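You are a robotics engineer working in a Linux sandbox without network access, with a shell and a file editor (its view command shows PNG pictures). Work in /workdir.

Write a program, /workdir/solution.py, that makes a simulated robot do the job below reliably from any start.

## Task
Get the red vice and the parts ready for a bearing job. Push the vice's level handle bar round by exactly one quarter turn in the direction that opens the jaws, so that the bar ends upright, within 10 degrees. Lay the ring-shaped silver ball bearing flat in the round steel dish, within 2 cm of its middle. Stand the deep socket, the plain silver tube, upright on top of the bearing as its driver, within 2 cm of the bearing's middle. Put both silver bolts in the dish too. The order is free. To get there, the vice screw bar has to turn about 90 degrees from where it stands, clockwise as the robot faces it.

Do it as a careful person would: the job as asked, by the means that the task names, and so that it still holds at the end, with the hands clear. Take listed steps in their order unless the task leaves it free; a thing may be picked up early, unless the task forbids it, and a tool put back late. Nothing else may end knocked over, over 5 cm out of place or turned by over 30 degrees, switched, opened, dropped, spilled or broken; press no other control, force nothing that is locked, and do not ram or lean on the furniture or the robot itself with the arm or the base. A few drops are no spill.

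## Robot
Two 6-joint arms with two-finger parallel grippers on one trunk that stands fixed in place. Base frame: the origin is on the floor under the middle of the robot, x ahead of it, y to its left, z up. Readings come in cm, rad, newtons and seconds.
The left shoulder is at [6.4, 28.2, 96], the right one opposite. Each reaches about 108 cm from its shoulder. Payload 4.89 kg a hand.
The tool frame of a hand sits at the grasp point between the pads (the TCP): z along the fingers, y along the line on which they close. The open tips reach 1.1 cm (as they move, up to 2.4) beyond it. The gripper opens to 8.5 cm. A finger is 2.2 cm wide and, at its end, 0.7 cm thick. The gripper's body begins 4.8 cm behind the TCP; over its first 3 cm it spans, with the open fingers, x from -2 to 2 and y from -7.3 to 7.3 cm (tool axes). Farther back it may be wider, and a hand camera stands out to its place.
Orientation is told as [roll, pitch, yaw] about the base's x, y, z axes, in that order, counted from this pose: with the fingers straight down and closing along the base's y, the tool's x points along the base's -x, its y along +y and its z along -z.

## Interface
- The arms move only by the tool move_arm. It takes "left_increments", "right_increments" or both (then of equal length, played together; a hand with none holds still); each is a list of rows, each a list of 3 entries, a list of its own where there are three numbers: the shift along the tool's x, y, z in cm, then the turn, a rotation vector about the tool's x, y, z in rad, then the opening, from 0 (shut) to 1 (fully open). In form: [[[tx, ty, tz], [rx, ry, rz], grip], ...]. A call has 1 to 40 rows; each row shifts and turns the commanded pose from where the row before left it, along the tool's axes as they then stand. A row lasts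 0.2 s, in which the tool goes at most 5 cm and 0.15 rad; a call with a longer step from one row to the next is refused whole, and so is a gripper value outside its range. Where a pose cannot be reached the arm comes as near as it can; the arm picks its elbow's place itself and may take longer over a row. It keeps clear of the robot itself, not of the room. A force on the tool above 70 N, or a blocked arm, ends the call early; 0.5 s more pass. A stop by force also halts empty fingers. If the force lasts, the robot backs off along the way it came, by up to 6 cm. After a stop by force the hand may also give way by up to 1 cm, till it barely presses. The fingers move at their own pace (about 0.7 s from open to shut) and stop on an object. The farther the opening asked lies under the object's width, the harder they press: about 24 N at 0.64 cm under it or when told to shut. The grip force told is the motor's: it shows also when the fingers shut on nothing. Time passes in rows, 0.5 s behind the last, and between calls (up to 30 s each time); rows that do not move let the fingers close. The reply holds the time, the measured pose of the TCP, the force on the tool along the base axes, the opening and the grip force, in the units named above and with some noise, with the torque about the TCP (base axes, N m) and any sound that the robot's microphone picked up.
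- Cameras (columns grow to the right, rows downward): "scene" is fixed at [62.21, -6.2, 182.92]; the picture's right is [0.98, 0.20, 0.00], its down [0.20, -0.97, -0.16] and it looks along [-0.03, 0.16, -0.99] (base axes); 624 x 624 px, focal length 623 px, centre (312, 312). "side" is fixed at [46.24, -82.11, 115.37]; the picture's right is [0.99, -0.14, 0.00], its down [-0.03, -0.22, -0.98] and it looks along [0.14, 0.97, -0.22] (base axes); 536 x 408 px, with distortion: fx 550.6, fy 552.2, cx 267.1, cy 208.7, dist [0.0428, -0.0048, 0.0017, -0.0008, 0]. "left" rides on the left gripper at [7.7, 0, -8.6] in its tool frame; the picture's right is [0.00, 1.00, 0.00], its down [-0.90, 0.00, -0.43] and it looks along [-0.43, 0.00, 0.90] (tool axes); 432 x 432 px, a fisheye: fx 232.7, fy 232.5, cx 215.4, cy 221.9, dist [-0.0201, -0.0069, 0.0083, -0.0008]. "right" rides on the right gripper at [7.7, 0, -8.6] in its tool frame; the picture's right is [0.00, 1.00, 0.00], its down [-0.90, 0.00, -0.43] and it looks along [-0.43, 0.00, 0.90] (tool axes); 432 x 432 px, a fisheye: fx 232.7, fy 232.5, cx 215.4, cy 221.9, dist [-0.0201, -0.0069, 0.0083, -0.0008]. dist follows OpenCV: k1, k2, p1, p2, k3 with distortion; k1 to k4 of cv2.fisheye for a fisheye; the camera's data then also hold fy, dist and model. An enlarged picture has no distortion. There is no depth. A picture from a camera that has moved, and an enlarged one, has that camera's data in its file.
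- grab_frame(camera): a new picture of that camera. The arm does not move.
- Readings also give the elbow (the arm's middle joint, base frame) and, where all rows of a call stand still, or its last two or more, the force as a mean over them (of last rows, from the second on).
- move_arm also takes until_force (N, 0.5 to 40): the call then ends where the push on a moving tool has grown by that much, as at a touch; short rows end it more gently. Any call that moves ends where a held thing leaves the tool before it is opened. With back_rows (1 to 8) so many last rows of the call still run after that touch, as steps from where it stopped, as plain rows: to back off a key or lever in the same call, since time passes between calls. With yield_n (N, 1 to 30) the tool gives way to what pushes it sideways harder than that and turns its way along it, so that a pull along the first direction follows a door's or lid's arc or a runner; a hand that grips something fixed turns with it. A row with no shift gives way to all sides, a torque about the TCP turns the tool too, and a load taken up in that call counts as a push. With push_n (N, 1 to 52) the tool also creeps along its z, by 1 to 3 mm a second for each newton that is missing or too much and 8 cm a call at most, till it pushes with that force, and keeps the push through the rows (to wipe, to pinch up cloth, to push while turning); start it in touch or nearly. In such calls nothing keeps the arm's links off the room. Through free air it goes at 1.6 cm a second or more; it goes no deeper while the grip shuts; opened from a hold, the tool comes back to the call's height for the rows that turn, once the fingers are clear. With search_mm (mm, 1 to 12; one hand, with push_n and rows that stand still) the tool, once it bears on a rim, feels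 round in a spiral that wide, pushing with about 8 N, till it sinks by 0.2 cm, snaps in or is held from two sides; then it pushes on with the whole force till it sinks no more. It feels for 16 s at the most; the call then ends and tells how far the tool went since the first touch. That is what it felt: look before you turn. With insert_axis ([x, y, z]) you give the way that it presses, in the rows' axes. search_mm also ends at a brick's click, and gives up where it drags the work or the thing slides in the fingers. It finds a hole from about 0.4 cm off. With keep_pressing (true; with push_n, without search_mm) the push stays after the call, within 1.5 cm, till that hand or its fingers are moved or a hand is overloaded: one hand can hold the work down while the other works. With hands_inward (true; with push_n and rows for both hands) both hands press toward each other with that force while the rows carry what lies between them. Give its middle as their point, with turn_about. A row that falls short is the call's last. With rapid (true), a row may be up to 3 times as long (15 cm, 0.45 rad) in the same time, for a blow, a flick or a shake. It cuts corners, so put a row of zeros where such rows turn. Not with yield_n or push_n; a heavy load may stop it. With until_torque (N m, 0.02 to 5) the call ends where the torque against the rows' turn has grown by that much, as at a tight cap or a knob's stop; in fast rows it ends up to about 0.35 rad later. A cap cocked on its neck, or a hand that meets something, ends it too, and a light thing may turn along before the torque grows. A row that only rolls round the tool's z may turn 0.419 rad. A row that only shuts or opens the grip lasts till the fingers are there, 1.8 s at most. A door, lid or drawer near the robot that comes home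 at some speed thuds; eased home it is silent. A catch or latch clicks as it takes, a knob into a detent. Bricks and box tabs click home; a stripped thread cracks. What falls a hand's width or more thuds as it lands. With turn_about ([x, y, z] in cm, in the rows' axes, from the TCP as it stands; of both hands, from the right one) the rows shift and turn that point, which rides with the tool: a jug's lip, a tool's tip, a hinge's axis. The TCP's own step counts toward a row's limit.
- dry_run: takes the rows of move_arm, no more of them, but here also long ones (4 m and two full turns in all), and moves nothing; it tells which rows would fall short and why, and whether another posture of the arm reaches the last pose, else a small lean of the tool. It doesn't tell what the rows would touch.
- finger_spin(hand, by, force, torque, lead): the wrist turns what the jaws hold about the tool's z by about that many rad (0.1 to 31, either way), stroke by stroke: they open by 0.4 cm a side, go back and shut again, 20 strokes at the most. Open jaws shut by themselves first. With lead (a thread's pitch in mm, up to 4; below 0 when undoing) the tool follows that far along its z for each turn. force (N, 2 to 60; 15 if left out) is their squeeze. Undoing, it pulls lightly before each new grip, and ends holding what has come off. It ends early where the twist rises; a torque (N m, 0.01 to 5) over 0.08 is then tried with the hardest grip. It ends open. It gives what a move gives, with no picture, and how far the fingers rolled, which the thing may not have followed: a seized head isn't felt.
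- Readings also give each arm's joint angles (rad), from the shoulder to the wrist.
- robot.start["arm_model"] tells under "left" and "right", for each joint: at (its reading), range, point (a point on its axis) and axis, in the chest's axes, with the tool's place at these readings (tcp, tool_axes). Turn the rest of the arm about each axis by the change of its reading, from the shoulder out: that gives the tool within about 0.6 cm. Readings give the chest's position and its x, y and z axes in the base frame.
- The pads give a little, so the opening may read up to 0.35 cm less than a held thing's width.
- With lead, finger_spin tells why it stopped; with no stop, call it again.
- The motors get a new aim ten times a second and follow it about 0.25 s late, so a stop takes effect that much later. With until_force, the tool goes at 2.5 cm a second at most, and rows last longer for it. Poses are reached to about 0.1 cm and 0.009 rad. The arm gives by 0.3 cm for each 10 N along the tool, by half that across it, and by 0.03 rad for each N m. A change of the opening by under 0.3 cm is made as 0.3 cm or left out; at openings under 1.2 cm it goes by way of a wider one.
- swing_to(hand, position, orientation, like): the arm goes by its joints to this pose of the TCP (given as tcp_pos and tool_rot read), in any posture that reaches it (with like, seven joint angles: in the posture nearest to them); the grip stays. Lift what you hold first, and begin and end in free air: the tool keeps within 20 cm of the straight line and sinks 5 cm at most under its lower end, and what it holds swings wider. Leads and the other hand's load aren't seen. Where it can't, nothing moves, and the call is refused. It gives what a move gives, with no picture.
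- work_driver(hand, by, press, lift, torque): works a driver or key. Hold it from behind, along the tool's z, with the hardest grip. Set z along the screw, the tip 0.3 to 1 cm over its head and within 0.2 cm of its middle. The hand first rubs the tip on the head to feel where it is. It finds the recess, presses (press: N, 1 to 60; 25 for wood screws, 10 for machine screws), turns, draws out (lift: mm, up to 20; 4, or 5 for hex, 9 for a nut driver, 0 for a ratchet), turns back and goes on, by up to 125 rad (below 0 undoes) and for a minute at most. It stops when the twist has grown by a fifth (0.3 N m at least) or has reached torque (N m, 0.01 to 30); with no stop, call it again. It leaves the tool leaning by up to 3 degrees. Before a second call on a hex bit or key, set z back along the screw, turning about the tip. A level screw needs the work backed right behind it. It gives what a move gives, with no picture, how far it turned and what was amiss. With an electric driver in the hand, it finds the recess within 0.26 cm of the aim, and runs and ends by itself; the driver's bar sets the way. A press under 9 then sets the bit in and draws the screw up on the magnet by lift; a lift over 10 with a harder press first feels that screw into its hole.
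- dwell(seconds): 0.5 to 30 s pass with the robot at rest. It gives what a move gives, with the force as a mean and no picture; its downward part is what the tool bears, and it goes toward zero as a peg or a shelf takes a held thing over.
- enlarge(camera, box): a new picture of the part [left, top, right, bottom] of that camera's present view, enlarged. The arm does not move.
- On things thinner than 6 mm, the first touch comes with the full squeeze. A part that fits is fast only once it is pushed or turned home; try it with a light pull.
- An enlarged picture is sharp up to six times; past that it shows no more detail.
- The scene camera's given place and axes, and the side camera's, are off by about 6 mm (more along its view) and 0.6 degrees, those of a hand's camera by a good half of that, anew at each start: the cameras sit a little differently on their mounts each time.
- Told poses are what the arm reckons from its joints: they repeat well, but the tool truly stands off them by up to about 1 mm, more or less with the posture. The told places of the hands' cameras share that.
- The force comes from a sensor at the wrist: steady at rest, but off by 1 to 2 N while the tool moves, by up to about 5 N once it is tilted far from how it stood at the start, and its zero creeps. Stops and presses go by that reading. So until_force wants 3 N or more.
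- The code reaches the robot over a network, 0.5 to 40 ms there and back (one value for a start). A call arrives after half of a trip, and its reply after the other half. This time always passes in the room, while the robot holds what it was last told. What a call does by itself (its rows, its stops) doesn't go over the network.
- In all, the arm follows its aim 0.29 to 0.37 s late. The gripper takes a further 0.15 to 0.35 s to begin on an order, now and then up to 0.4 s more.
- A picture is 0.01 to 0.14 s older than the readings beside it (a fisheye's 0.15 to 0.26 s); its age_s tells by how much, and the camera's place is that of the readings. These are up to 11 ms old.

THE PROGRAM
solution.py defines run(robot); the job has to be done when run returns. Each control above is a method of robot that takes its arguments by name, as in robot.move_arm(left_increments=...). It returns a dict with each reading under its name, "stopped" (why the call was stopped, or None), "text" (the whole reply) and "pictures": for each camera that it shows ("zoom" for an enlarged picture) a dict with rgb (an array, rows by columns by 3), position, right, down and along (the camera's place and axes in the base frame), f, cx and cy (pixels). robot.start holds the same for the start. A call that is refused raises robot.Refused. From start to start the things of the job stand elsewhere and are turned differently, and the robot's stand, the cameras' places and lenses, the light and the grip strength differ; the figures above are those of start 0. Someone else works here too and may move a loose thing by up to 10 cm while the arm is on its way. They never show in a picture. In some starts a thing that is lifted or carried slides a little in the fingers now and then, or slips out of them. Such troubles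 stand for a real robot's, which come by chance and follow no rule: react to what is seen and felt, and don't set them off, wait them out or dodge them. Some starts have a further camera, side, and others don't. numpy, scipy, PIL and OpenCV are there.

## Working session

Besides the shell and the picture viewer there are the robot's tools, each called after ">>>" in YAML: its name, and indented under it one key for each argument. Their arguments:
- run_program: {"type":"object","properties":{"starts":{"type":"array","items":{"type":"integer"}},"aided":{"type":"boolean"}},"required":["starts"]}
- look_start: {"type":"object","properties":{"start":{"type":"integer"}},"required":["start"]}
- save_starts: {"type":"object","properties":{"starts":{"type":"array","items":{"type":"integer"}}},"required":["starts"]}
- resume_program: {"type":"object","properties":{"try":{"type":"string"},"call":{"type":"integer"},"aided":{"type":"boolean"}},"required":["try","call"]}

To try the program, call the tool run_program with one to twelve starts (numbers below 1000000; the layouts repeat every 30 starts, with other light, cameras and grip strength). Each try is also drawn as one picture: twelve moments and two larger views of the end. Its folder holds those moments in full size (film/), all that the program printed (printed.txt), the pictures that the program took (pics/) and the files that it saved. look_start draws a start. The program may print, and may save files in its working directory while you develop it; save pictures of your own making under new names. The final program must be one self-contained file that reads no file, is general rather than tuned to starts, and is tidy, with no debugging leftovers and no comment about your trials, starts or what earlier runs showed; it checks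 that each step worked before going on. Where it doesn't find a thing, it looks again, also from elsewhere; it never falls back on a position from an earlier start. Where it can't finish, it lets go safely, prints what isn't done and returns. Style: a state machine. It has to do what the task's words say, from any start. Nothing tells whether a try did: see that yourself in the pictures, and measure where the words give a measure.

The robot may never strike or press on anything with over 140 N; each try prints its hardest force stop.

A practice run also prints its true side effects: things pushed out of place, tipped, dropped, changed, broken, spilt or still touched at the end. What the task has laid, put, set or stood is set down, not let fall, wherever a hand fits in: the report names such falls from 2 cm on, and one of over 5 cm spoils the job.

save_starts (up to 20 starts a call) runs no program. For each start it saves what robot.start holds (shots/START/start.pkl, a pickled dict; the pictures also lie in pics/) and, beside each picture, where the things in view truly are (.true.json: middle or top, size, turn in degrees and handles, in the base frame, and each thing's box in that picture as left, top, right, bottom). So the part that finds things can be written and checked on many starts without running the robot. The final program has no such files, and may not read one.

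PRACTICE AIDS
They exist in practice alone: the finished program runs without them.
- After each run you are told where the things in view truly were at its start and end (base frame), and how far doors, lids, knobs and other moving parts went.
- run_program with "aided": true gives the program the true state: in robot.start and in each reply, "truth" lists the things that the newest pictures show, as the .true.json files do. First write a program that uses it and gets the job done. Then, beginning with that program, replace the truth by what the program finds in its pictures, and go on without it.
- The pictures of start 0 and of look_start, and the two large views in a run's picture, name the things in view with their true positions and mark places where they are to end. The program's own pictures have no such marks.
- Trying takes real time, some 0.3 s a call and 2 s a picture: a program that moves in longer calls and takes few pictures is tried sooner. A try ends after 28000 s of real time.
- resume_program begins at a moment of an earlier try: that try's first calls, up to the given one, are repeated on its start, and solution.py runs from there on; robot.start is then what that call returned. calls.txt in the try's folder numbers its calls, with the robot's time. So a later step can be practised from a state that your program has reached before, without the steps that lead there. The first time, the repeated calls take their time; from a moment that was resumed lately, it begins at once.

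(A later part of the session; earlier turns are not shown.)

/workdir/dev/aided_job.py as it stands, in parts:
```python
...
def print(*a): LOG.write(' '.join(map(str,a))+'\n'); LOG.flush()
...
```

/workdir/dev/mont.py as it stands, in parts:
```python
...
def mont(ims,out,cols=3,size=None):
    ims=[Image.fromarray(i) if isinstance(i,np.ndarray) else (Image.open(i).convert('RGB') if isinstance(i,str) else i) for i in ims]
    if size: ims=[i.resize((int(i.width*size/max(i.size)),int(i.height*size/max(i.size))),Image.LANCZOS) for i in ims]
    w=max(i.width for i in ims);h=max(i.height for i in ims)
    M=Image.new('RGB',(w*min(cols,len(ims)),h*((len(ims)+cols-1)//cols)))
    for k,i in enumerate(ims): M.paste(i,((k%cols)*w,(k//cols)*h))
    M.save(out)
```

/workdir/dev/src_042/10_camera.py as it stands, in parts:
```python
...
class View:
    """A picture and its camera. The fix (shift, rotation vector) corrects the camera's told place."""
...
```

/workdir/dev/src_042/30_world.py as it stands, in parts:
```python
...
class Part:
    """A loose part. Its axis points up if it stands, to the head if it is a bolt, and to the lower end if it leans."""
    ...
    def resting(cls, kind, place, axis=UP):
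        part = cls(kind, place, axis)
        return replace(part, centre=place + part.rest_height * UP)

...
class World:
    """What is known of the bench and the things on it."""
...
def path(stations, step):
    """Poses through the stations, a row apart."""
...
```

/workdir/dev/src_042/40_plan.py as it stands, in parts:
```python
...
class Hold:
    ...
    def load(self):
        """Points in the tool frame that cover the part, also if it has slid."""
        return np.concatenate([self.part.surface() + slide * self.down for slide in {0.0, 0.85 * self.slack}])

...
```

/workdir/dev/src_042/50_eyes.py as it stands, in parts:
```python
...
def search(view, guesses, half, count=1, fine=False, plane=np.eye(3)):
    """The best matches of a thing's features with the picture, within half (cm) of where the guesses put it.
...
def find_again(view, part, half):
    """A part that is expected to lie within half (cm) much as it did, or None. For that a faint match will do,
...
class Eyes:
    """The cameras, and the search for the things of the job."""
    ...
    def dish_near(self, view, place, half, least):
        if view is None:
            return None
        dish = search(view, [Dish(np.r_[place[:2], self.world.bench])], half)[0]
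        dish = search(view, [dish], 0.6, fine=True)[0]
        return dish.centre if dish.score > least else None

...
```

>>> run_program:
  starts: [480,481,486,488,491,495,497,499,500,501,505,506]

```text
start 480: the program ran to its end; ended at 304 s after 172 calls; force stops 0; side effects: none; picture: runs/044_start480/film.png
truly, at the start (base frame, cm): vice screw bar middle [55.0, 12.0, 84.6], turned to 0.0 degrees (shut 0.0, open 200.0); ball bearing race middle [68.1, -7.2, 80.6], turned 40.0 degrees; steel parts dish middle [83.2, 12.7, 82.1], turned 3.0 degrees; deep socket middle [67.8, -16.7, 83.0], turned -99.0 degrees; bolt middle [83.9, -11.2, 80.9], turned 125.0 degrees; bolt middle [90.3, -2.1, 80.9], turned 108.0 degrees; vice jaw middle [62.5, 12.0, 87.0], slid to 0.0 (shut 0.0, open 8.0); bench grinder plug middle [64.9, 29.5, 88.5], turned 90.0 degrees; bench grinder cord middle [71.3, 33.9, 81.2]
truly, at the end (base frame, cm): vice screw bar middle [54.8, 12.0, 84.6], turned to 89.4 degrees (shut 0.0, open 200.0); ball bearing race middle [83.1, 12.7, 82.0], turned 99.0 degrees; steel parts dish middle [83.2, 12.7, 82.1], turned 3.0 degrees; deep socket middle [83.0, 12.6, 85.6], turned -99.0 degrees; bolt middle [79.6, 12.5, 82.3], turned 88.0 degrees; bolt middle [86.8, 13.3, 82.3], turned 108.0 degrees; bench grinder plug middle [64.9, 29.5, 88.5], turned 90.0 degrees
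truly, parts that move: vice screw bar turns from 0 (shut) to 200 (open) degrees: 0 at the start, 0 to 89.4 on the way, 89.4 at the end; vice jaw slides from 0 (shut) to 80 (open) mm: 0 at the start, 0 to 1.5 on the way, 1.5 at the end; bench grinder wheels turns from 0 (shut) to 180 (open) degrees: 0 at the start, 0 to 0 on the way, 0 at the end; shop scale tare button slides from 0 (shut) to 2 (open) mm: -0 at the start, -0 to -0 on the way, -0 at the end
The job is done.

start 481: the program ran to its end; ended at 307 s after 156 calls; force stops 0; side effects: none; picture: runs/044_start481/film.png
truly, at the start (base frame, cm): vice screw bar middle [55.0, 7.0, 84.6], turned to 0.0 degrees (shut 0.0, open 200.0); ball bearing race middle [93.2, -8.5, 80.6], turned -93.0 degrees; steel parts dish middle [94.7, 16.1, 82.1], turned -59.0 degrees; deep socket middle [73.4, -15.6, 83.0], turned 83.0 degrees; bolt middle [87.2, -15.3, 80.9], turned -3.0 degrees; bolt middle [68.0, -30.1, 80.9], turned -40.0 degrees; bench grinder plug middle [64.8, 24.5, 88.5], turned 90.0 degrees; vice jaw middle [62.5, 7.0, 87.0], slid to 0.0 (shut 0.0, open 8.0); bench grinder cord middle [71.3, 28.9, 81.2]; bench grinder wheels middle [83.0, 45.0, 92.5], turned to 0.0 degrees (shut 0.0, open 180.0)
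truly, at the end (base frame, cm): vice screw bar middle [54.8, 7.0, 84.6], turned to 91.4 degrees (shut 0.0, open 200.0); ball bearing race middle [94.7, 16.1, 82.0], turned -48.0 degrees; steel parts dish middle [94.7, 16.1, 82.1], turned -59.0 degrees; deep socket middle [94.7, 16.1, 85.6], turned 83.0 degrees; bolt middle [99.1, 15.9, 82.3], turned 78.0 degrees; bolt middle [92.2, 13.7, 82.3], turned -61.0 degrees; bench grinder plug middle [64.8, 24.5, 88.5], turned 90.0 degrees
truly, parts that move: vice screw bar turns from 0 (shut) to 200 (open) degrees: 0 at the start, 0 to 91.4 on the way, 91.4 at the end; vice jaw slides from 0 (shut) to 80 (open) mm: 0 at the start, 0 to 1.5 on the way, 1.5 at the end; bench grinder wheels turns from 0 (shut) to 180 (open) degrees: 0 at the start, 0 to 0 on the way, 0 at the end; shop scale tare button slides from 0 (shut) to 2 (open) mm: -0 at the start, -0 to -0 on the way, -0 at the end
The job is done.

start 486: the program ran to its end; ended at 411 s after 215 calls; force stops 0; side effects: none; picture: runs/044_start486/film.png
truly, at the start (base frame, cm): vice screw bar middle [55.0, 12.0, 84.6], turned to 0.0 degrees (shut 0.0, open 200.0); ball bearing race middle [68.9, 1.2, 80.6], turned -27.0 degrees; steel parts dish middle [86.3, 31.4, 82.1], turned 173.0 degrees; deep socket middle [70.7, -26.6, 83.0], turned -149.0 degrees; bolt middle [89.0, -27.0, 80.9], turned -128.0 degrees; bolt middle [83.7, -19.7, 80.9], turned -45.0 degrees; bench grinder plug middle [64.9, 29.5, 88.5], turned 90.0 degrees; vice jaw middle [62.5, 12.0, 87.0], slid to 0.0 (shut 0.0, open 8.0); bench grinder cord middle [71.3, 33.9, 81.2]; bench grinder wheels middle [83.0, 50.0, 92.5], turned to 0.0 degrees (shut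 0.0, open 180.0)
truly, at the end (base frame, cm): vice screw bar middle [54.8, 12.0, 84.6], turned to 89.9 degrees (shut 0.0, open 200.0); ball bearing race middle [86.3, 31.3, 82.0], turned 108.0 degrees; steel parts dish middle [86.3, 31.4, 82.1], turned 173.0 degrees; deep socket middle [86.4, 31.3, 85.6], turned -30.0 degrees; bolt middle [83.3, 29.4, 82.3], turned 120.0 degrees; bolt middle [89.7, 33.0, 82.3], turned 114.0 degrees; bench grinder plug middle [64.9, 29.5, 88.5], turned 90.0 degrees
truly, parts that move: vice screw bar turns from 0 (shut) to 200 (open) degrees: 0 at the start, 0 to 89.9 on the way, 89.9 at the end; vice jaw slides from 0 (shut) to 80 (open) mm: 0 at the start, 0 to 1.5 on the way, 1.5 at the end; bench grinder wheels turns from 0 (shut) to 180 (open) degrees: 0 at the start, 0 to 0 on the way, 0 at the end; shop scale tare button slides from 0 (shut) to 2 (open) mm: -0 at the start, -0 to -0 on the way, -0 at the end
The job is done.

start 488: the program ran to its end; ended at 355 s after 184 calls; force stops 0; side effects: none; picture: runs/044_start488/film.png
truly, at the start (base frame, cm): vice screw bar middle [55.0, 12.0, 84.6], turned to 0.0 degrees (shut 0.0, open 200.0); ball bearing race middle [77.0, -16.0, 80.6], turned -124.0 degrees; steel parts dish middle [86.1, 13.6, 82.1], turned -26.0 degrees; deep socket middle [71.3, 0.5, 83.0], turned -156.0 degrees; bolt middle [67.8, -6.6, 80.9], turned -46.0 degrees; bolt middle [75.8, -25.2, 80.9], turned -64.0 degrees; vice jaw middle [62.5, 12.0, 87.0], slid to 0.0 (shut 0.0, open 8.0); bench grinder plug middle [64.8, 29.5, 88.5], turned 90.0 degrees; bench grinder cord middle [71.3, 33.9, 81.2]
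truly, at the end (base frame, cm): vice screw bar middle [54.8, 12.0, 84.6], turned to 90.9 degrees (shut 0.0, open 200.0); ball bearing race middle [86.1, 13.9, 82.0], turned -33.0 degrees; steel parts dish middle [86.1, 13.6, 82.1], turned -26.0 degrees; deep socket middle [86.2, 13.9, 85.6], turned -128.0 degrees; bolt middle [88.9, 15.8, 82.3], turned -47.0 degrees; bolt middle [83.6, 11.1, 82.3], turned -49.0 degrees; bench grinder plug middle [64.8, 29.5, 88.5], turned 90.0 degrees
truly, parts that move: vice screw bar turns from 0 (shut) to 200 (open) degrees: 0 at the start, 0 to 90.9 on the way, 90.9 at the end; vice jaw slides from 0 (shut) to 80 (open) mm: 0 at the start, 0 to 1.5 on the way, 1.5 at the end; bench grinder wheels turns from 0 (shut) to 180 (open) degrees: 0 at the start, 0 to 0 on the way, 0 at the end; shop scale tare button slides from 0 (shut) to 2 (open) mm: -0 at the start, -0 to -0 on the way, -0 at the end
The bolt slipped out of the fingers; looking for it.
The socket slipped out of the fingers; looking for it.
The job is done.

start 491: the program ran to its end; ended at 390 s after 211 calls; force stops 0; side effects: none; picture: runs/044_start491/film.png
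truly, at the start (base frame, cm): vice screw bar middle [55.0, 12.0, 84.6], turned to 0.0 degrees (shut 0.0, open 200.0); ball bearing race middle [92.5, -6.8, 80.6], turned 53.0 degrees; steel parts dish middle [85.2, 15.8, 82.1], turned -127.0 degrees; deep socket middle [89.9, -22.7, 83.0], turned -130.0 degrees; bolt middle [90.3, 0.9, 80.9], turned 47.0 degrees; bolt middle [62.1, -22.8, 80.7], turned -6.0 degrees; bench grinder plug middle [64.9, 29.5, 88.5], turned 90.0 degrees; vice jaw middle [62.5, 12.0, 87.0], slid to 0.0 (shut 0.0, open 8.0); bench grinder cord middle [71.3, 33.9, 81.2]
truly, at the end (base frame, cm): vice screw bar middle [54.8, 12.0, 84.6], turned to 90.2 degrees (shut 0.0, open 200.0); ball bearing race middle [85.3, 15.8, 82.0], turned 23.0 degrees; steel parts dish middle [85.2, 15.8, 82.1], turned -127.0 degrees; deep socket middle [85.3, 15.8, 85.6], turned -131.0 degrees; bolt middle [87.0, 12.6, 82.0], turned 33.0 degrees; bolt middle [84.4, 19.2, 82.3], turned 15.0 degrees; bench grinder plug middle [64.9, 29.5, 88.5], turned 90.0 degrees
truly, parts that move: vice screw bar turns from 0 (shut) to 200 (open) degrees: 0 at the start, 0 to 90.2 on the way, 90.2 at the end; vice jaw slides from 0 (shut) to 80 (open) mm: 0 at the start, 0 to 1.5 on the way, 1.5 at the end; bench grinder wheels turns from 0 (shut) to 180 (open) degrees: 0 at the start, 0 to 0 on the way, 0 at the end; shop scale tare button slides from 0 (shut) to 2 (open) mm: -0 at the start, -0 to -0 on the way, -0 at the end
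The bolt slipped out of the fingers; looking for it.
The job is done.

start 495: the program ran to its end; ended at 378 s after 218 calls; force stops 0; side effects: none; picture: runs/044_start495/film.png
truly, at the start (base frame, cm): vice screw bar middle [55.0, 7.0, 84.6], turned to 0.0 degrees (shut 0.0, open 200.0); ball bearing race middle [78.2, -14.5, 80.6], turned -104.0 degrees; steel parts dish middle [100.0, 18.7, 82.1], turned -92.0 degrees; deep socket middle [68.4, -5.3, 83.0], turned 121.0 degrees; bolt middle [86.2, -7.9, 80.9], turned -151.0 degrees; bolt middle [95.0, -5.9, 80.9], turned -42.0 degrees; bench grinder plug middle [64.8, 24.5, 88.5], turned 90.0 degrees; vice jaw middle [62.5, 7.0, 87.0], slid to 0.0 (shut 0.0, open 8.0); bench grinder cord middle [71.3, 28.9, 81.2]; bench grinder wheels middle [83.0, 45.0, 92.5], turned to 0.0 degrees (shut 0.0, open 180.0)
truly, at the end (base frame, cm): vice screw bar middle [54.8, 7.0, 84.6], turned to 89.6 degrees (shut 0.0, open 200.0); ball bearing race middle [100.0, 18.4, 82.0], turned 3.0 degrees; steel parts dish middle [100.0, 18.7, 82.1], turned -92.0 degrees; deep socket middle [98.5, 18.1, 85.6], turned 61.0 degrees; bolt middle [99.3, 23.3, 82.3], turned -171.0 degrees; bolt middle [103.7, 15.4, 82.3], turned 46.0 degrees; bench grinder plug middle [64.8, 24.5, 88.5], turned 90.0 degrees
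truly, parts that move: vice screw bar turns from 0 (shut) to 200 (open) degrees: 0 at the start, 0 to 89.6 on the way, 89.6 at the end; vice jaw slides from 0 (shut) to 80 (open) mm: 0 at the start, 0 to 1.5 on the way, 1.5 at the end; bench grinder wheels turns from 0 (shut) to 180 (open) degrees: 0 at the start, 0 to 0 on the way, 0 at the end; shop scale tare button slides from 0 (shut) to 2 (open) mm: -0 at the start, -0 to -0 on the way, -0 at the end
Stopped in state choose: TypeError("can't multiply sequence by non-int of type 'numpy.bool'")
Not done: the bearing in the middle of the dish; the socket upright on the bearing.

start 497: the program ran to its end; ended at 446 s after 252 calls; force stops 0; side effects: none; picture: runs/044_start497/film.png
truly, at the start (base frame, cm): vice screw bar middle [55.0, 12.0, 84.6], turned to 0.0 degrees (shut 0.0, open 200.0); ball bearing race middle [68.3, -20.6, 80.6], turned -21.0 degrees; steel parts dish middle [89.5, 29.4, 82.1], turned 26.0 degrees; deep socket middle [77.3, -5.5, 83.0], turned 117.0 degrees; bolt middle [83.2, -24.7, 80.9], turned 78.0 degrees; bolt middle [82.2, 4.4, 80.9], turned 12.0 degrees; bench grinder plug middle [64.9, 29.5, 88.5], turned 90.0 degrees; vice jaw middle [62.5, 12.0, 87.0], slid to 0.0 (shut 0.0, open 8.0); bench grinder cord middle [71.3, 33.9, 81.2]; bench grinder wheels middle [83.0, 50.0, 92.5], turned to 0.0 degrees (shut 0.0, open 180.0)
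truly, at the end (base frame, cm): vice screw bar middle [54.8, 12.0, 84.6], turned to 90.8 degrees (shut 0.0, open 200.0); ball bearing race middle [89.6, 29.4, 82.0], turned 45.0 degrees; steel parts dish middle [89.5, 29.4, 82.1], turned 26.0 degrees; deep socket middle [89.6, 29.4, 85.6], turned 118.0 degrees; bolt middle [87.6, 26.1, 82.3], turned -30.0 degrees; bolt middle [91.5, 32.8, 82.3], turned -31.0 degrees; bench grinder plug middle [64.9, 29.5, 88.5], turned 90.0 degrees
truly, parts that move: vice screw bar turns from 0 (shut) to 200 (open) degrees: 0 at the start, 0 to 90.8 on the way, 90.8 at the end; vice jaw slides from 0 (shut) to 80 (open) mm: 0 at the start, 0 to 1.5 on the way, 1.5 at the end; bench grinder wheels turns from 0 (shut) to 180 (open) degrees: 0 at the start, 0 to 0 on the way, 0 at the end; shop scale tare button slides from 0 (shut) to 2 (open) mm: -0 at the start, -0 to -0 on the way, -0 at the end
The fingers didn't get hold of the bolt; looking again.
The bearing slipped out of the fingers; looking for it.
The job is done.

start 499: the program ran to its end; ended at 350 s after 200 calls; force stops 0; side effects: none; picture: runs/044_start499/film.png
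truly, at the start (base frame, cm): vice screw bar middle [55.0, 17.0, 84.6], turned to 0.0 degrees (shut 0.0, open 200.0); ball bearing race middle [64.1, 4.5, 80.6], turned 178.0 degrees; steel parts dish middle [87.7, 18.7, 82.1], turned -11.0 degrees; deep socket middle [84.5, 4.1, 83.0], turned -80.0 degrees; bolt middle [86.4, -3.2, 80.9], turned -17.0 degrees; bolt middle [79.1, -17.4, 80.9], turned 164.0 degrees; bench grinder plug middle [64.8, 34.5, 88.5], turned 90.0 degrees; vice jaw middle [62.5, 17.0, 87.0], slid to 0.0 (shut 0.0, open 8.0); bench grinder cord middle [71.3, 38.9, 81.2]; bench grinder wheels middle [83.0, 55.0, 92.5], turned to 0.0 degrees (shut 0.0, open 180.0)
truly, at the end (base frame, cm): vice screw bar middle [54.8, 17.0, 84.6], turned to 90.6 degrees (shut 0.0, open 200.0); ball bearing race middle [87.6, 18.9, 82.0], turned -70.0 degrees; steel parts dish middle [87.7, 18.7, 82.1], turned -11.0 degrees; deep socket middle [87.7, 19.0, 85.6], turned -80.0 degrees; bolt middle [85.9, 15.6, 82.3], turned -33.0 degrees; bolt middle [88.7, 22.5, 82.3], turned 167.0 degrees; bench grinder plug middle [64.8, 34.5, 88.5], turned 90.0 degrees
truly, parts that move: vice screw bar turns from 0 (shut) to 200 (open) degrees: 0 at the start, 0 to 90.6 on the way, 90.6 at the end; vice jaw slides from 0 (shut) to 80 (open) mm: 0 at the start, 0 to 1.5 on the way, 1.5 at the end; bench grinder wheels turns from 0 (shut) to 180 (open) degrees: 0 at the start, 0 to 0 on the way, 0 at the end; shop scale tare button slides from 0 (shut) to 2 (open) mm: -0 at the start, -0 to -0 on the way, -0 at the end
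The fingers didn't get hold of the bearing; looking again.
The job is done.

start 500: the program ran to its end; ended at 399 s after 193 calls; force stops 0; side effects: none; picture: runs/044_start500/film.png
truly, at the start (base frame, cm): vice screw bar middle [55.0, 12.0, 84.6], turned to 0.0 degrees (shut 0.0, open 200.0); ball bearing race middle [88.0, 3.3, 80.6], turned -26.0 degrees; steel parts dish middle [90.3, 32.0, 82.1], turned 133.0 degrees; deep socket middle [74.5, -0.9, 83.0], turned -5.0 degrees; bolt middle [88.0, -20.5, 80.9], turned 167.0 degrees; bolt middle [82.4, 7.2, 80.9], turned 77.0 degrees; bench grinder plug middle [64.9, 29.5, 88.5], turned 90.0 degrees; vice jaw middle [62.5, 12.0, 87.0], slid to 0.0 (shut 0.0, open 8.0); bench grinder cord middle [71.3, 33.9, 81.2]; bench grinder wheels middle [83.0, 50.0, 92.5], turned to 0.0 degrees (shut 0.0, open 180.0)
truly, at the end (base frame, cm): vice screw bar middle [54.8, 12.0, 84.6], turned to 88.9 degrees (shut 0.0, open 200.0); ball bearing race middle [90.2, 31.9, 82.0], turned -41.0 degrees; steel parts dish middle [90.3, 32.0, 82.1], turned 133.0 degrees; deep socket middle [90.2, 32.0, 85.6], turned -4.0 degrees; bolt middle [89.6, 35.4, 82.2], turned -180.0 degrees; bolt middle [88.5, 29.0, 82.3], turned 150.0 degrees; bench grinder plug middle [64.9, 29.5, 88.5], turned 90.0 degrees
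truly, parts that move: vice screw bar turns from 0 (shut) to 200 (open) degrees: 0 at the start, 0 to 88.9 on the way, 88.9 at the end; vice jaw slides from 0 (shut) to 80 (open) mm: 0 at the start, 0 to 1.5 on the way, 1.5 at the end; bench grinder wheels turns from 0 (shut) to 180 (open) degrees: 0 at the start, 0 to 0 on the way, 0 at the end; shop scale tare button slides from 0 (shut) to 2 (open) mm: -0 at the start, -0 to -0 on the way, -0 at the end
The bolt slipped out of the fingers; looking for it.
The job is done.

start 501: the program ran to its end; ended at 302 s after 157 calls; force stops 0; side effects: none; picture: runs/044_start501/film.png
truly, at the start (base frame, cm): vice screw bar middle [55.0, 7.0, 84.6], turned to 0.0 degrees (shut 0.0, open 200.0); ball bearing race middle [90.0, -27.4, 80.6], turned 26.0 degrees; steel parts dish middle [89.5, -10.5, 82.1], turned -179.0 degrees; deep socket middle [62.3, -8.1, 83.0], turned 140.0 degrees; bolt middle [75.8, -27.7, 80.9], turned -41.0 degrees; bolt middle [61.9, -19.3, 80.9], turned 67.0 degrees; vice jaw middle [62.5, 7.0, 87.0], slid to 0.0 (shut 0.0, open 8.0); bench grinder plug middle [64.8, 24.5, 88.5], turned 90.0 degrees; bench grinder cord middle [71.3, 28.9, 81.2]
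truly, at the end (base frame, cm): vice screw bar middle [54.8, 7.0, 84.6], turned to 91.1 degrees (shut 0.0, open 200.0); ball bearing race middle [89.6, -10.6, 82.0], turned -20.0 degrees; steel parts dish middle [89.5, -10.5, 82.1], turned -179.0 degrees; deep socket middle [89.7, -10.7, 85.6], turned 140.0 degrees; bolt middle [92.2, -13.0, 82.3], turned -137.0 degrees; bolt middle [86.5, -8.8, 82.3], turned 60.0 degrees; bench grinder plug middle [64.8, 24.5, 88.5], turned 90.0 degrees
truly, parts that move: vice screw bar turns from 0 (shut) to 200 (open) degrees: 0 at the start, 0 to 91.1 on the way, 91.1 at the end; vice jaw slides from 0 (shut) to 80 (open) mm: 0 at the start, 0 to 1.5 on the way, 1.5 at the end; bench grinder wheels turns from 0 (shut) to 180 (open) degrees: 0 at the start, 0 to 0 on the way, 0 at the end; shop scale tare button slides from 0 (shut) to 2 (open) mm: -0 at the start, -0 to -0 on the way, -0 at the end
The job is done.

start 505: the program ran to its end; ended at 329 s after 189 calls; force stops 0; side effects: none; picture: runs/044_start505/film.png
truly, at the start (base frame, cm): vice screw bar middle [55.0, 17.0, 84.6], turned to 0.0 degrees (shut 0.0, open 200.0); ball bearing race middle [94.1, 12.9, 80.6], turned -88.0 degrees; steel parts dish middle [90.3, 28.4, 82.1], turned -47.0 degrees; deep socket middle [74.0, 5.2, 83.0], turned 74.0 degrees; bolt middle [84.4, -19.2, 80.9], turned -37.0 degrees; bolt middle [83.1, -7.6, 80.9], turned 122.0 degrees; bench grinder plug middle [64.9, 34.5, 88.5], turned 90.0 degrees; bench grinder wheels middle [83.0, 55.0, 92.5], turned to 0.0 degrees (shut 0.0, open 180.0); bench grinder cord middle [71.3, 38.9, 81.2]; vice jaw middle [62.5, 17.0, 87.0], slid to 0.0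 (shut 0.0, open 8.0)
truly, at the end (base frame, cm): vice screw bar middle [54.8, 17.0, 84.6], turned to 91.1 degrees (shut 0.0, open 200.0); ball bearing race middle [90.3, 28.6, 82.0], turned -73.0 degrees; steel parts dish middle [90.3, 28.4, 82.1], turned -47.0 degrees; deep socket middle [90.4, 28.6, 85.6], turned 83.0 degrees; bolt middle [86.4, 27.5, 82.3], turned -84.0 degrees; bolt middle [93.6, 30.2, 82.3], turned 120.0 degrees; bench grinder plug middle [64.9, 34.5, 88.5], turned 90.0 degrees
truly, parts that move: vice screw bar turns from 0 (shut) to 200 (open) degrees: 0 at the start, 0 to 91.1 on the way, 91.1 at the end; bench grinder wheels turns from 0 (shut) to 180 (open) degrees: 0 at the start, 0 to 0 on the way, 0 at the end; vice jaw slides from 0 (shut) to 80 (open) mm: 0 at the start, 0 to 1.5 on the way, 1.5 at the end; shop scale tare button slides from 0 (shut) to 2 (open) mm: -0 at the start, -0 to -0 on the way, -0 at the end
The socket slipped out of the fingers; looking for it.
The job is done.

start 506: the program ran to its end; ended at 364 s after 231 calls; force stops 0; side effects: none; picture: runs/044_start506/film.png
truly, at the start (base frame, cm): vice screw bar middle [55.0, 17.0, 84.6], turned to 0.0 degrees (shut 0.0, open 200.0); ball bearing race middle [93.3, 2.0, 80.6], turned 155.0 degrees; steel parts dish middle [88.8, 20.4, 82.1], turned 104.0 degrees; deep socket middle [87.2, -9.5, 83.0], turned 157.0 degrees; bolt middle [70.5, -13.6, 80.9], turned -50.0 degrees; bolt middle [61.3, -5.8, 80.9], turned -88.0 degrees; vice jaw middle [62.5, 17.0, 87.0], slid to 0.0 (shut 0.0, open 8.0); bench grinder plug middle [64.8, 34.5, 88.5], turned 90.0 degrees; bench grinder cord middle [71.3, 38.9, 81.2];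 bench grinder wheels middle [83.0, 55.0, 92.5], turned to 0.0 degrees (shut 0.0, open 180.0)
truly, at the end (base frame, cm): vice screw bar middle [54.8, 17.0, 84.6], turned to 92.1 degrees (shut 0.0, open 200.0); ball bearing race middle [88.7, 20.7, 82.0], turned 170.0 degrees; steel parts dish middle [88.8, 20.4, 82.1], turned 104.0 degrees; deep socket middle [88.6, 20.9, 85.6], turned 158.0 degrees; bolt middle [92.4, 21.3, 82.3], turned -76.0 degrees; bolt middle [85.3, 19.6, 82.3], turned -76.0 degrees; bench grinder plug middle [64.8, 34.5, 88.5], turned 90.0 degrees
truly, parts that move: vice screw bar turns from 0 (shut) to 200 (open) degrees: 0 at the start, 0 to 92.1 on the way, 92.1 at the end; vice jaw slides from 0 (shut) to 80 (open) mm: 0 at the start, 0 to 1.5 on the way, 1.5 at the end; bench grinder wheels turns from 0 (shut) to 180 (open) degrees: 0 at the start, 0 to 0 on the way, 0 at the end; shop scale tare button slides from 0 (shut) to 2 (open) mm: -0 at the start, -0 to -0 on the way, -0 at the end
The job is done.
```

View /workdir/runs/044_start495/film.png

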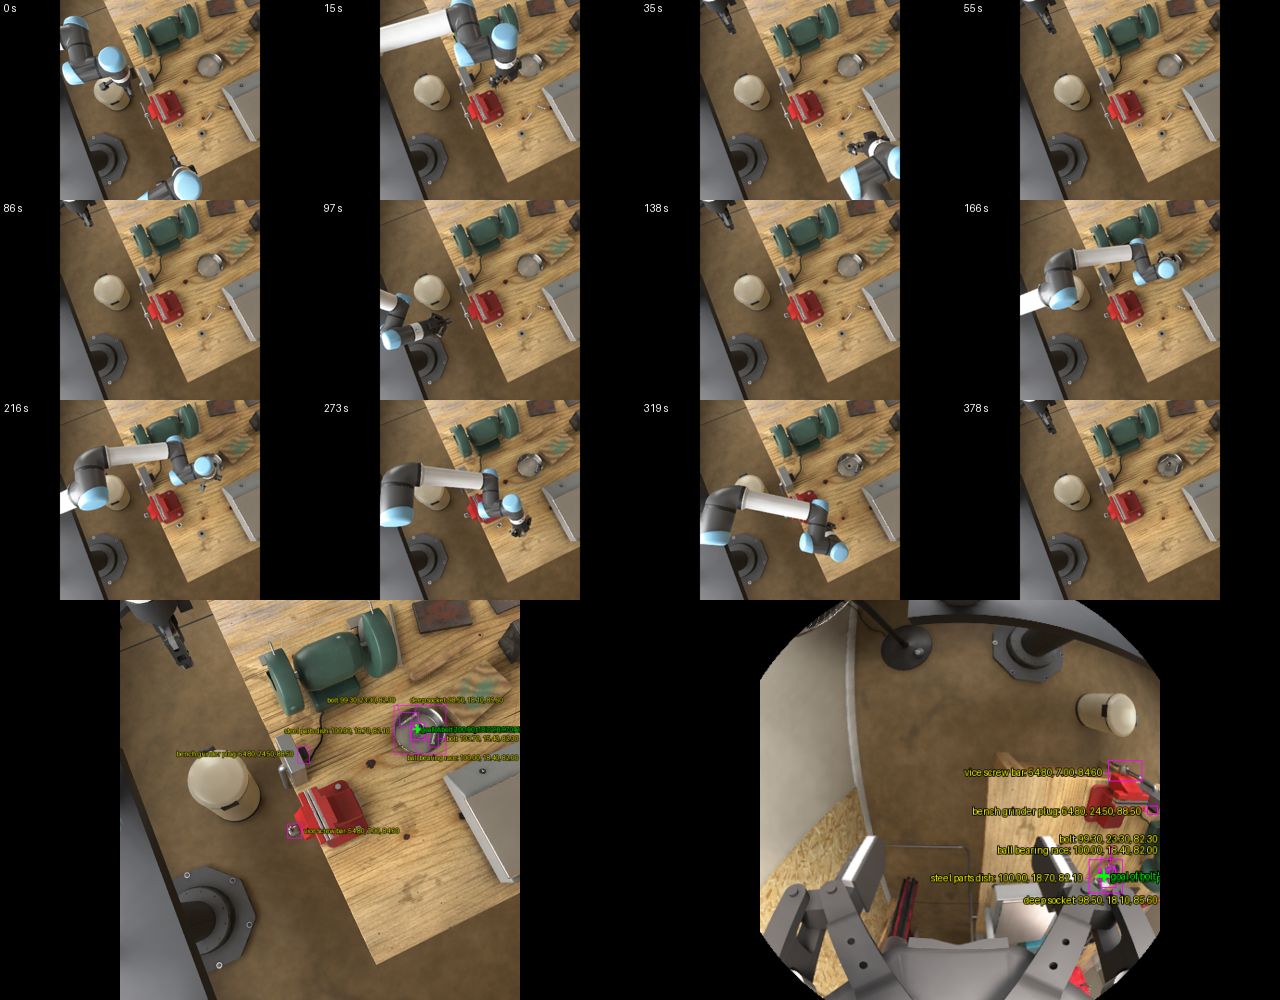

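```bash
cd /workdir && python - <<'P'
import json,glob,numpy as np
for f in sorted(glob.glob('runs/044_start495/pics/*.json'))[40:]:
    j=json.load(open(f)); 
    print(f.split('/')[-1][:-5], np.round(j['position']).astype(int).tolist(), int(j['f']),end=' | ')
P
echo; tail -n 75 runs/044_start495/calls.txt | awk '{printf "%s:%s:%s ",$1,$2,substr($4,1,2)}'; echo; grep -n -E "\] \* |\) \* \(|\* self\.|\* to_dish|\* \(not|\* \(part" src/*.py | grep -v "np\.\(sin\|cos\)" | head -40; cat dev/mont.py
```

```text
086_zoom [55, -10, 191] 3547 | 087_zoom [55, -10, 191] 3614 | 088_zoom [55, -10, 191] 3581 | 089_zoom [55, -10, 191] 3649 | 093_zoom [76, -14, 94] 504 | 101_zoom [84, 7, 93] 350 | 103_zoom [85, 9, 93] 313 | 105_zoom [85, 11, 93] 282 | 107_zoom [88, 18, 92] 228 | 116_zoom [55, -10, 191] 3452 | 117_zoom [55, -10, 191] 3421 | 118_zoom [55, -10, 191] 3547 | 119_zoom [55, -10, 191] 3581 | 120_zoom [55, -10, 191] 3684 | 126_zoom [86, 2, 94] 489 | 133_zoom [87, 6, 95] 301 | 135_zoom [88, 7, 94] 284 | 137_zoom [89, 7, 95] 308 | 139_zoom [90, 7, 94] 261 | 141_zoom [94, 8, 91] 170 | 150_zoom [55, -10, 191] 3452 | 151_zoom [55, -10, 191] 3421 | 152_zoom [55, -10, 191] 3547 | 153_zoom [55, -10, 191] 3581 | 154_zoom [55, -10, 191] 2308 | 155_zoom [55, -10, 191] 2380 | 156_zoom [55, -10, 191] 2240 | 157_zoom [55, -10, 191] 2350 | 158_zoom [55, -10, 191] 2189 | 159_zoom [55, -10, 191] 2350 | 160_zoom [55, -10, 191] 2128 | 161_zoom [55, -10, 191] 2394 | 162_zoom [55, -10, 191] 2440 | 163_zoom [55, -10, 191] 2409 | 164_zoom [55, -10, 191] 2240 | 165_zoom [55, -10, 191] 2472 | 166_zoom [55, -10, 191] 2504 | 167_zoom [55, -10, 191] 2472 | 168_zoom [55, -10, 191] 2520 | 172_zoom [75, -3, 93] 497 | 179_zoom [89, 12, 92] 274 | 187_zoom [55, -10, 191] 3421 | 188_zoom [55, -10, 191] 3421 |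 189_zoom [55, -10, 191] 3581 | 190_zoom [55, -10, 191] 2308 | 191_zoom [55, -10, 191] 2380 | 192_zoom [55, -10, 191] 2240 | 193_zoom [55, -10, 191] 2350 | 194_zoom [55, -10, 191] 2189 | 195_zoom [55, -10, 191] 2350 | 196_zoom [55, -10, 191] 2128 | 197_zoom [55, -10, 191] 2394 | 198_zoom [55, -10, 191] 2440 | 199_zoom [55, -10, 191] 2409 | 201_zoom [55, -10, 191] 2240 | 202_zoom [55, -10, 191] 2472 | 203_zoom [55, -10, 191] 2504 | 204_zoom [55, -10, 191] 2472 | 205_zoom [55, -10, 191] 2520 | 208_zoom [68, -4, 103] 596 | 215_zoom [102, 19, 103] 439 | 224_zoom [55, -10, 191] 3452 | 225_zoom [55, -10, 191] 3421 | 226_zoom [55, -10, 191] 2308 | 227_zoom [55, -10, 191] 2380 | 228_zoom [55, -10, 191] 2240 | 229_zoom [55, -10, 191] 2350 | 230_zoom [55, -10, 191] 2189 | 231_zoom [55, -10, 191] 2350 | 232_zoom [55, -10, 191] 2128 | 233_zoom [55, -10, 191] 2394 | 235_zoom [55, -10, 191] 2440 | 236_zoom [55, -10, 191] 2409 | 237_zoom [55, -10, 191] 2240 | 238_zoom [55, -10, 191] 2472 | 239_zoom [55, -10, 191] 2504 | 240_zoom [55, -10, 191] 2472 | 241_zoom [55, -10, 191] 2520 | 244_zoom [84, 22, 104] 503 | 245_zoom [84, 22, 104] 197 | 246_zoom [84, 22, 104] 367 | 247_zoom [84, 22, 104] 163 | 248_zoom [84, 22, 104] 342 | 249_zoom [84, 22, 104] 152 | 250_zoom [84, 22, 104] 284 | 
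144:263.6:mo 145:263.6:en 146:264.9:mo 147:269.0:mo 148:270.8:mo 149:272.7:mo 150:278.1:mo 151:278.1:en 152:279.5:mo 153:281.7:mo 154:285.2:mo 155:287.1:mo 156:289.5:mo 157:295.0:mo 158:295.0:en 159:295.2:en 160:295.9:en 161:296.3:en 162:297.0:en 163:297.6:en 164:298.4:en 165:299.1:en 166:299.9:en 167:300.5:en 168:301.1:en 169:301.8:en 170:302.4:en 171:303.1:en 172:303.7:en 173:304.4:en 174:305.0:en 175:305.6:en 176:308.4:mo 177:313.7:mo 178:313.7:en 179:314.9:mo 180:319.0:mo 181:321.0:mo 182:323.1:mo 183:329.1:mo 184:329.2:en 185:330.5:mo 186:331.8:mo 187:340.4:mo 188:342.3:mo 189:344.1:mo 190:346.6:mo 191:353.2:mo 192:353.3:en 193:353.5:en 194:354.1:en 195:354.8:en 196:355.5:en 197:356.1:en 198:356.8:en 199:357.5:en 200:358.2:en 201:358.9:en 202:359.6:en 203:360.3:en 204:361.0:en 205:361.7:en 206:362.4:en 207:363.1:en 208:363.7:en 209:367.1:mo 210:372.2:mo 211:372.2:en 212:372.3:en 213:372.4:en 214:372.4:en 215:372.5:en 216:372.6:en 217:372.6:en 218:377.9:mo 
src/10_camera.py:27:        pixels = np.stack([picture["f"] * scale * x + picture["cx"],
src/10_camera.py:47:        blur = 0.4 * self.sharpness(points.mean((0, 1))) / scale
src/10_camera.py:101:        return self.values[6 * self.CAMERAS.index(camera):][:6]
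src/10_camera.py:105:        views = [View(picture, values[6 * self.CAMERAS.index(camera):][:6]) for camera, picture in self.shots]
src/10_camera.py:106:        return np.concatenate([[views[k].on_plane(views[k].position + rays @ views[k].axes, values[18] * UP)[:, :2]
src/30_world.py:68:        return [(0, self.length / 2, self.width / 2)] + [head] * (self.kind == "bolt")
src/30_world.py:93:            pairs = [(BEARING_RADIUS, 1.65)] + [(1.25, 0.85)] * (not self.covered)
src/30_world.py:206:        return np.r_[point[:2], self.bench + DISH_FLOOR_HEIGHT * self.in_dish(point)]
src/30_world.py:212:            part.centre = part.centre + shift * self.in_dish(part.centre)
src/30_world.py:332:        ahead = heading_of(poses[..., :3] - self.base) + 0.15 * self.side
src/30_world.py:347:        end = inner + self.side * self.OFFSET * normal
src/30_world.py:351:            (stretch ** 2 + self.UPPER ** 2 - self.FORE ** 2) / (2 * stretch * self.UPPER), -1, 1))
src/30_world.py:357:                 end + 2.5 * self.side * normal]
src/30_world.py:359:        inward = -self.side * self.OFFSET * normal
src/30_world.py:390:        rows += [[[0, 0, 0], [0, 0, 0], self.grip]] * 2
src/30_world.py:401:        self.link.move(**{self.name + "_increments": [[[0, 0, 0], [0, 0, 0], self.grip]] * 4})
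src/40_plan.py:57:        return np.concatenate([self.part.surface() + slide * self.down for slide in {0.0, 0.85 * self.slack}])
src/40_plan.py:73:        tips = poses[:, 2] + axes[:, 2, 2] * tip_reach(self.width) - tip_drop(axes, self.width + RELEASE_PLAY)
src/40_plan.py:139:            width, lowest = part.length, part.centre[2] - 0.75 * (part.kind == "bolt")
src/40_plan.py:150:        points -= 0.9 * level(heading_of(tool)) * (style is Style.STAND_UP)
src/40_plan.py:174:        poses[:, :3] = bearing.centre - axes_of(poses)[:, :, 2] * (tip_reach(bearing.width) - 0.2)
src/40_plan.py:190:            places = world.ground(world.dish) + out[:, None] * level(side) + along[:, None] * level(headings)
src/40_plan.py:302:            ways = [(False, Style.STAND_UP, 0)] * (not self.world.in_dish(part.centre))
src/40_plan.py:305:            ways = [(True, Style.ACROSS, 0)] * to_dish + [(False, Style.ACROSS, 3)]
src/40_plan.py:306:        ways += [(False, Style.ENDWISE, 13)] * (part.lying and not part.leaning)
src/40_plan.py:326:            cost = lift + weights[tried] * np.maximum(margin - gaps, 0)
src/40_plan.py:346:                eased[:, 2] = np.maximum(way[:, 2], ndimage.maximum_filter1d(way[:, 2] * (lifts > 0), 3))
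src/50_eyes.py:39:        index = np.clip(np.round(places[:, ::-1] * cells).astype(int) + size, 0, 2 * size)
src/50_eyes.py:88:    for lacks in ("thread", "sheen") * (part.kind == "bolt"):
src/50_eyes.py:281:        counts = np.ceil((high - low) / (2 * self.TILE)).astype(int)
src/60_job.py:83:        places = self.world.dish + height[:, None] * (UP - 0.4 * level(yaw))
src/60_job.py:189:        return moved(pose, point + axes_of(pose)[:, 2] * (1.4 - tip_reach(0) - back))
src/60_job.py:195:        shift = 2 * (self.tries["bar"] % 3 - 1) * (self.tries["bar"] > 1)
src/60_job.py:278:        for parts, to_dish in ((strays, False), (waiting, True), (sockets * self.bearing_laid(), True)):
import sys,pickle,numpy as np
from PIL import Image
def mont(ims,out,cols=3,size=None):
    ims=[Image.fromarray(i) if isinstance(i,np.ndarray) else (Image.open(i).convert('RGB') if isinstance(i,str) else i) for i in ims]
    if size: ims=[i.resize((int(i.width*size/max(i.size)),int(i.height*size/max(i.size))),Image.LANCZOS) for i in ims]
    w=max(i.width for i in ims);h=max(i.height for i in ims)
    M=Image.new('RGB',(w*min(cols,len(ims)),h*((len(ims)+cols-1)//cols)))
    for k,i in enumerate(ims): M.paste(i,((k%cols)*w,(k//cols)*h))
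    M.save(out)
```

```bash
cd /workdir && python - <<'P'
import sys; sys.path.insert(0,'dev')
from mont import mont
d='runs/044_start495/pics/'
mont([d+'%s_zoom.png'%n for n in (188,208,215,225,244,245)],'dev/a.png',3,520)
P
cat dev/lib.py; cat dev/t53.py
```

```text
import sys,glob,pickle,time,json,os
sys.path.insert(0,'dev')
from mont import mont
def load(*mods):
    g={}
    for m in mods:
        f=glob.glob(f'src/{m}_*.py')[0]; exec(compile(open(f).read(),f,'exec'),g)
    return g
import numpy as np
KIND={'bolt':'bolt','deep socket':'socket','ball bearing race':'bearing','steel parts dish':'dish'}
def logs(pat,g):
    for d in sorted(sum([glob.glob('runs/'+p) for p in pat.split(',')],[])):
        if not os.path.exists(d+'/fix.pkl'): continue
        fix=pickle.load(open(d+'/fix.pkl','rb')); L=pickle.load(open(d+'/log.pkl','rb'))
        for i,l in enumerate(L):
            p=np.array(l['pic']['position']); r=l['read']
            if r is None: continue
            cam='scene' if p[2]>150 else min(('left','right'),key=lambda h:np.linalg.norm(p-r[h+'_tcp_pos']))
            if cam!='scene' and np.linalg.norm(p-r[cam+'_tcp_pos'])>13: cam='side'
            l['cam']=cam; l['i']=i; l['run']=d[5:]
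            if cam!='side': l['view']=g['View'](l['pic'],fix[cam])
            l['things']=[dict(t,kind=KIND[t['name']]) for t in l['truth'] or [] if t['name'] in KIND]
        yield d[5:],[l for l in L if 'view' in l],fix
import sys,re; sys.path.insert(0,'dev')
from env import *
def rebuild(d):
    W=pickle.load(open(d+'/world.pkl','rb'))
    if 'vice' in W: vice,dish=Vice(*W['vice']),W['dish']
    else: vice=None
    l=[x for x in open(d+'/log.txt') if x.startswith(('find_vice','map_bench'))][0]
    if vice is None: vice=Vice(np.array(eval(re.search(r'vice(\[[^\]]*\]) h',l).group(1))),np.radians(float(re.search(r' h(\S+)',l).group(1))))
    dish=np.array(eval(re.search(r'dish (\[.*?\])',l).group(1)))
    w=World(W['bench'],cv2.convexHull(W['marks'][:,:2].astype(np.float32))[:,0],vice,None,dish)
    class R: start=pickle.load(open('shots/0/start.pkl','rb'))
    def blind(c):
        if c=='scene': return None
        p=dict(R.start['pictures'][c]); pic=[p2 for c2,p2 in W['shots'] if c2==c]
        if not pic: return None
        for k in ('f','fy','cx','cy','dist','rgb'): p[k]=pic[0][k]
        class R2: start=dict(R.start,pictures={c:p})
        e=Eyes.__new__(Eyes); e.robot=R2; return e.gripper_mask(c)
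    B={c:blind(c) for c in ('scene','left','right')}
    views=[View(p,W['fixes'][c],B[c]) for c,p in W['shots']]
    t0=time.time(); w.clutter=map_clutter(w,views,W['marks']); return w,views,W,time.time()-t0
if __name__=='__main__':
  ims=[]
  for d in sum([sorted(glob.glob('runs/'+p)) for p in sys.argv[1].split(',')],[]):
    w,views,W,dt=rebuild(d); S=3
    g=grid_round(w.vice.point(38,8),(48,58),S,w.vice.axes)
    im=(views[0].colours(g,S)*views[0].shows(g)[...,None]).astype(np.uint8).copy()
    for z,col in ((3,(255,255,255)),(12,(0,255,255)),(20,(0,255,0)),(35,(255,0,255))):
        m=(w.clutter.distance(g+z*UP)<0.01).astype(np.uint8)
        cv2.drawContours(im,cv2.findContours(m,cv2.RETR_LIST,cv2.CHAIN_APPROX_NONE)[0],-1,col,1)
    for p in ((W['marks']-g[0,0])@w.vice.axes.T*S).astype(int):
        if 0<=p[1]<im.shape[0] and 0<=p[0]<im.shape[1]: im[p[1],p[0]]=(0,0,255)
    cv2.putText(im,d[9:],(2,12),0,.45,(255,255,0),1); ims.append(im); print(d,'%.1fs'%dt,len(W['marks']))
  mont(ims,'/tmp/a.png',6)
```

View /workdir/dev/a.png

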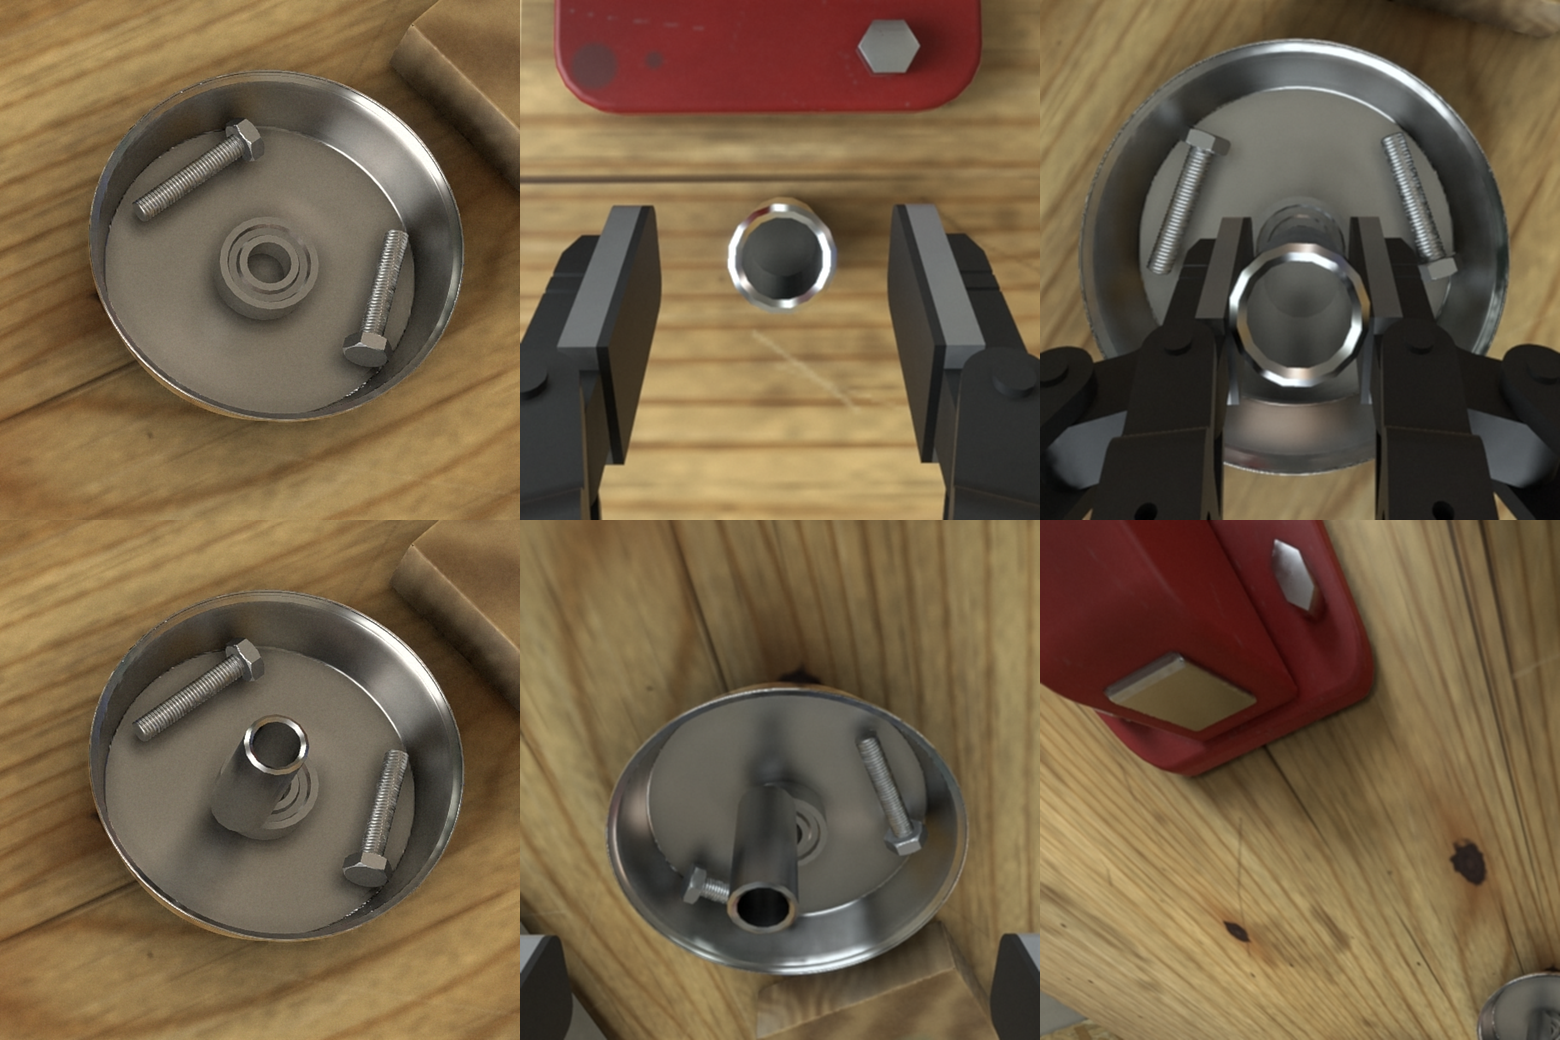

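```bash
cd /workdir && cat > dev/t495.py <<'P'
import sys; sys.path.insert(0,'dev')
from env import *
from PIL import Image
def V(n,d='runs/044_start495/pics/'):
    j=json.load(open(d+'%03d_zoom.json'%n)); j={k:np.array(v) if isinstance(v,list) else v for k,v in j.items()}
    j['rgb']=np.array(Image.open(d+'%03d_zoom.png'%n).convert('RGB')); return View(j)
v=V(215); e=Eyes.__new__(Eyes); e.world=World(80.0)
dish=e.dish_near(v,np.array([100,18.7,80.]),1.5,.18); print('dish',dish)
b=Part.resting('bearing',dish+[0,-.3,1.4]); s=find_again(v,b,1.0); print('expected',b.centre,'seen',s and (s.centre,s.score))
P
python dev/t495.py
python - <<'P'
# what the close look at the bearing contributed in earlier traced runs
import glob,re,numpy as np
out=[]
for f in sorted(glob.glob('/workdir/runs/0[34]*/log.txt')):
    L=open(f).read().split('\n'); bear=dish=None
    for i,l in enumerate(L):
        if l.startswith('survey>'):
            m=re.search(r'bearing(\[[^\]]*\])',l); bear=m and np.array(eval(m.group(1)))[:2]; dish=np.array(eval(re.search(r'dish(\[[^\]]*\])',l).group(1)))
        if l.startswith('aim>set_down') and '] socket' in l:
            j=i-1; blk=[]
            while L[j].startswith('      '): blk.append(L[j]); j-=1
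            d=[np.array(eval(re.search(r'dish(\[[^\]]*\])',x).group(1)))[:2] for x in blk if 'fine dish' in x]
            b=[(np.array(eval(re.search(r'bearing(\[[^\]]*\])',x).group(1)))[:2],float(x.split(' s')[-1])) for x in blk if 'fine bearing' in x]
            t=dict((k,np.array(eval(c))[:2]) for k,c in re.findall(r'(g race|s dish)(\[[^\]]*\])',l))
            if d and bear is not None:
                pred=bear+d[0]-dish; seen=b[0][0] if b and b[0][1]>.198 else None
                out.append((np.nan if seen is None else np.linalg.norm(seen-pred), np.linalg.norm(pred-t['g race']) if 'g race' in t else np.nan, np.linalg.norm(seen-t['g race']) if seen is not None and 'g race' in t else np.nan))
o=np.array(out); print(len(o),'matched',np.isfinite(o[:,0]).sum())
for k,n in enumerate(('correction','error without','error with')): x=o[:,k]; x=x[np.isfinite(x)]; print(n,len(x),np.percentile(x,[50,90,100]).round(2))
P
```

```text
dish [99.9 18.7 80. ]
expected [99.9 18.4 82. ] seen (array([98.35, 18.2 , 82.  ]), np.float32(0.24366902))
62 matched 62
correction 62 [0.07 0.1  0.31]
error without 50 [0.12 0.21 0.29]
error with 50 [0.12 0.2  0.29]
```

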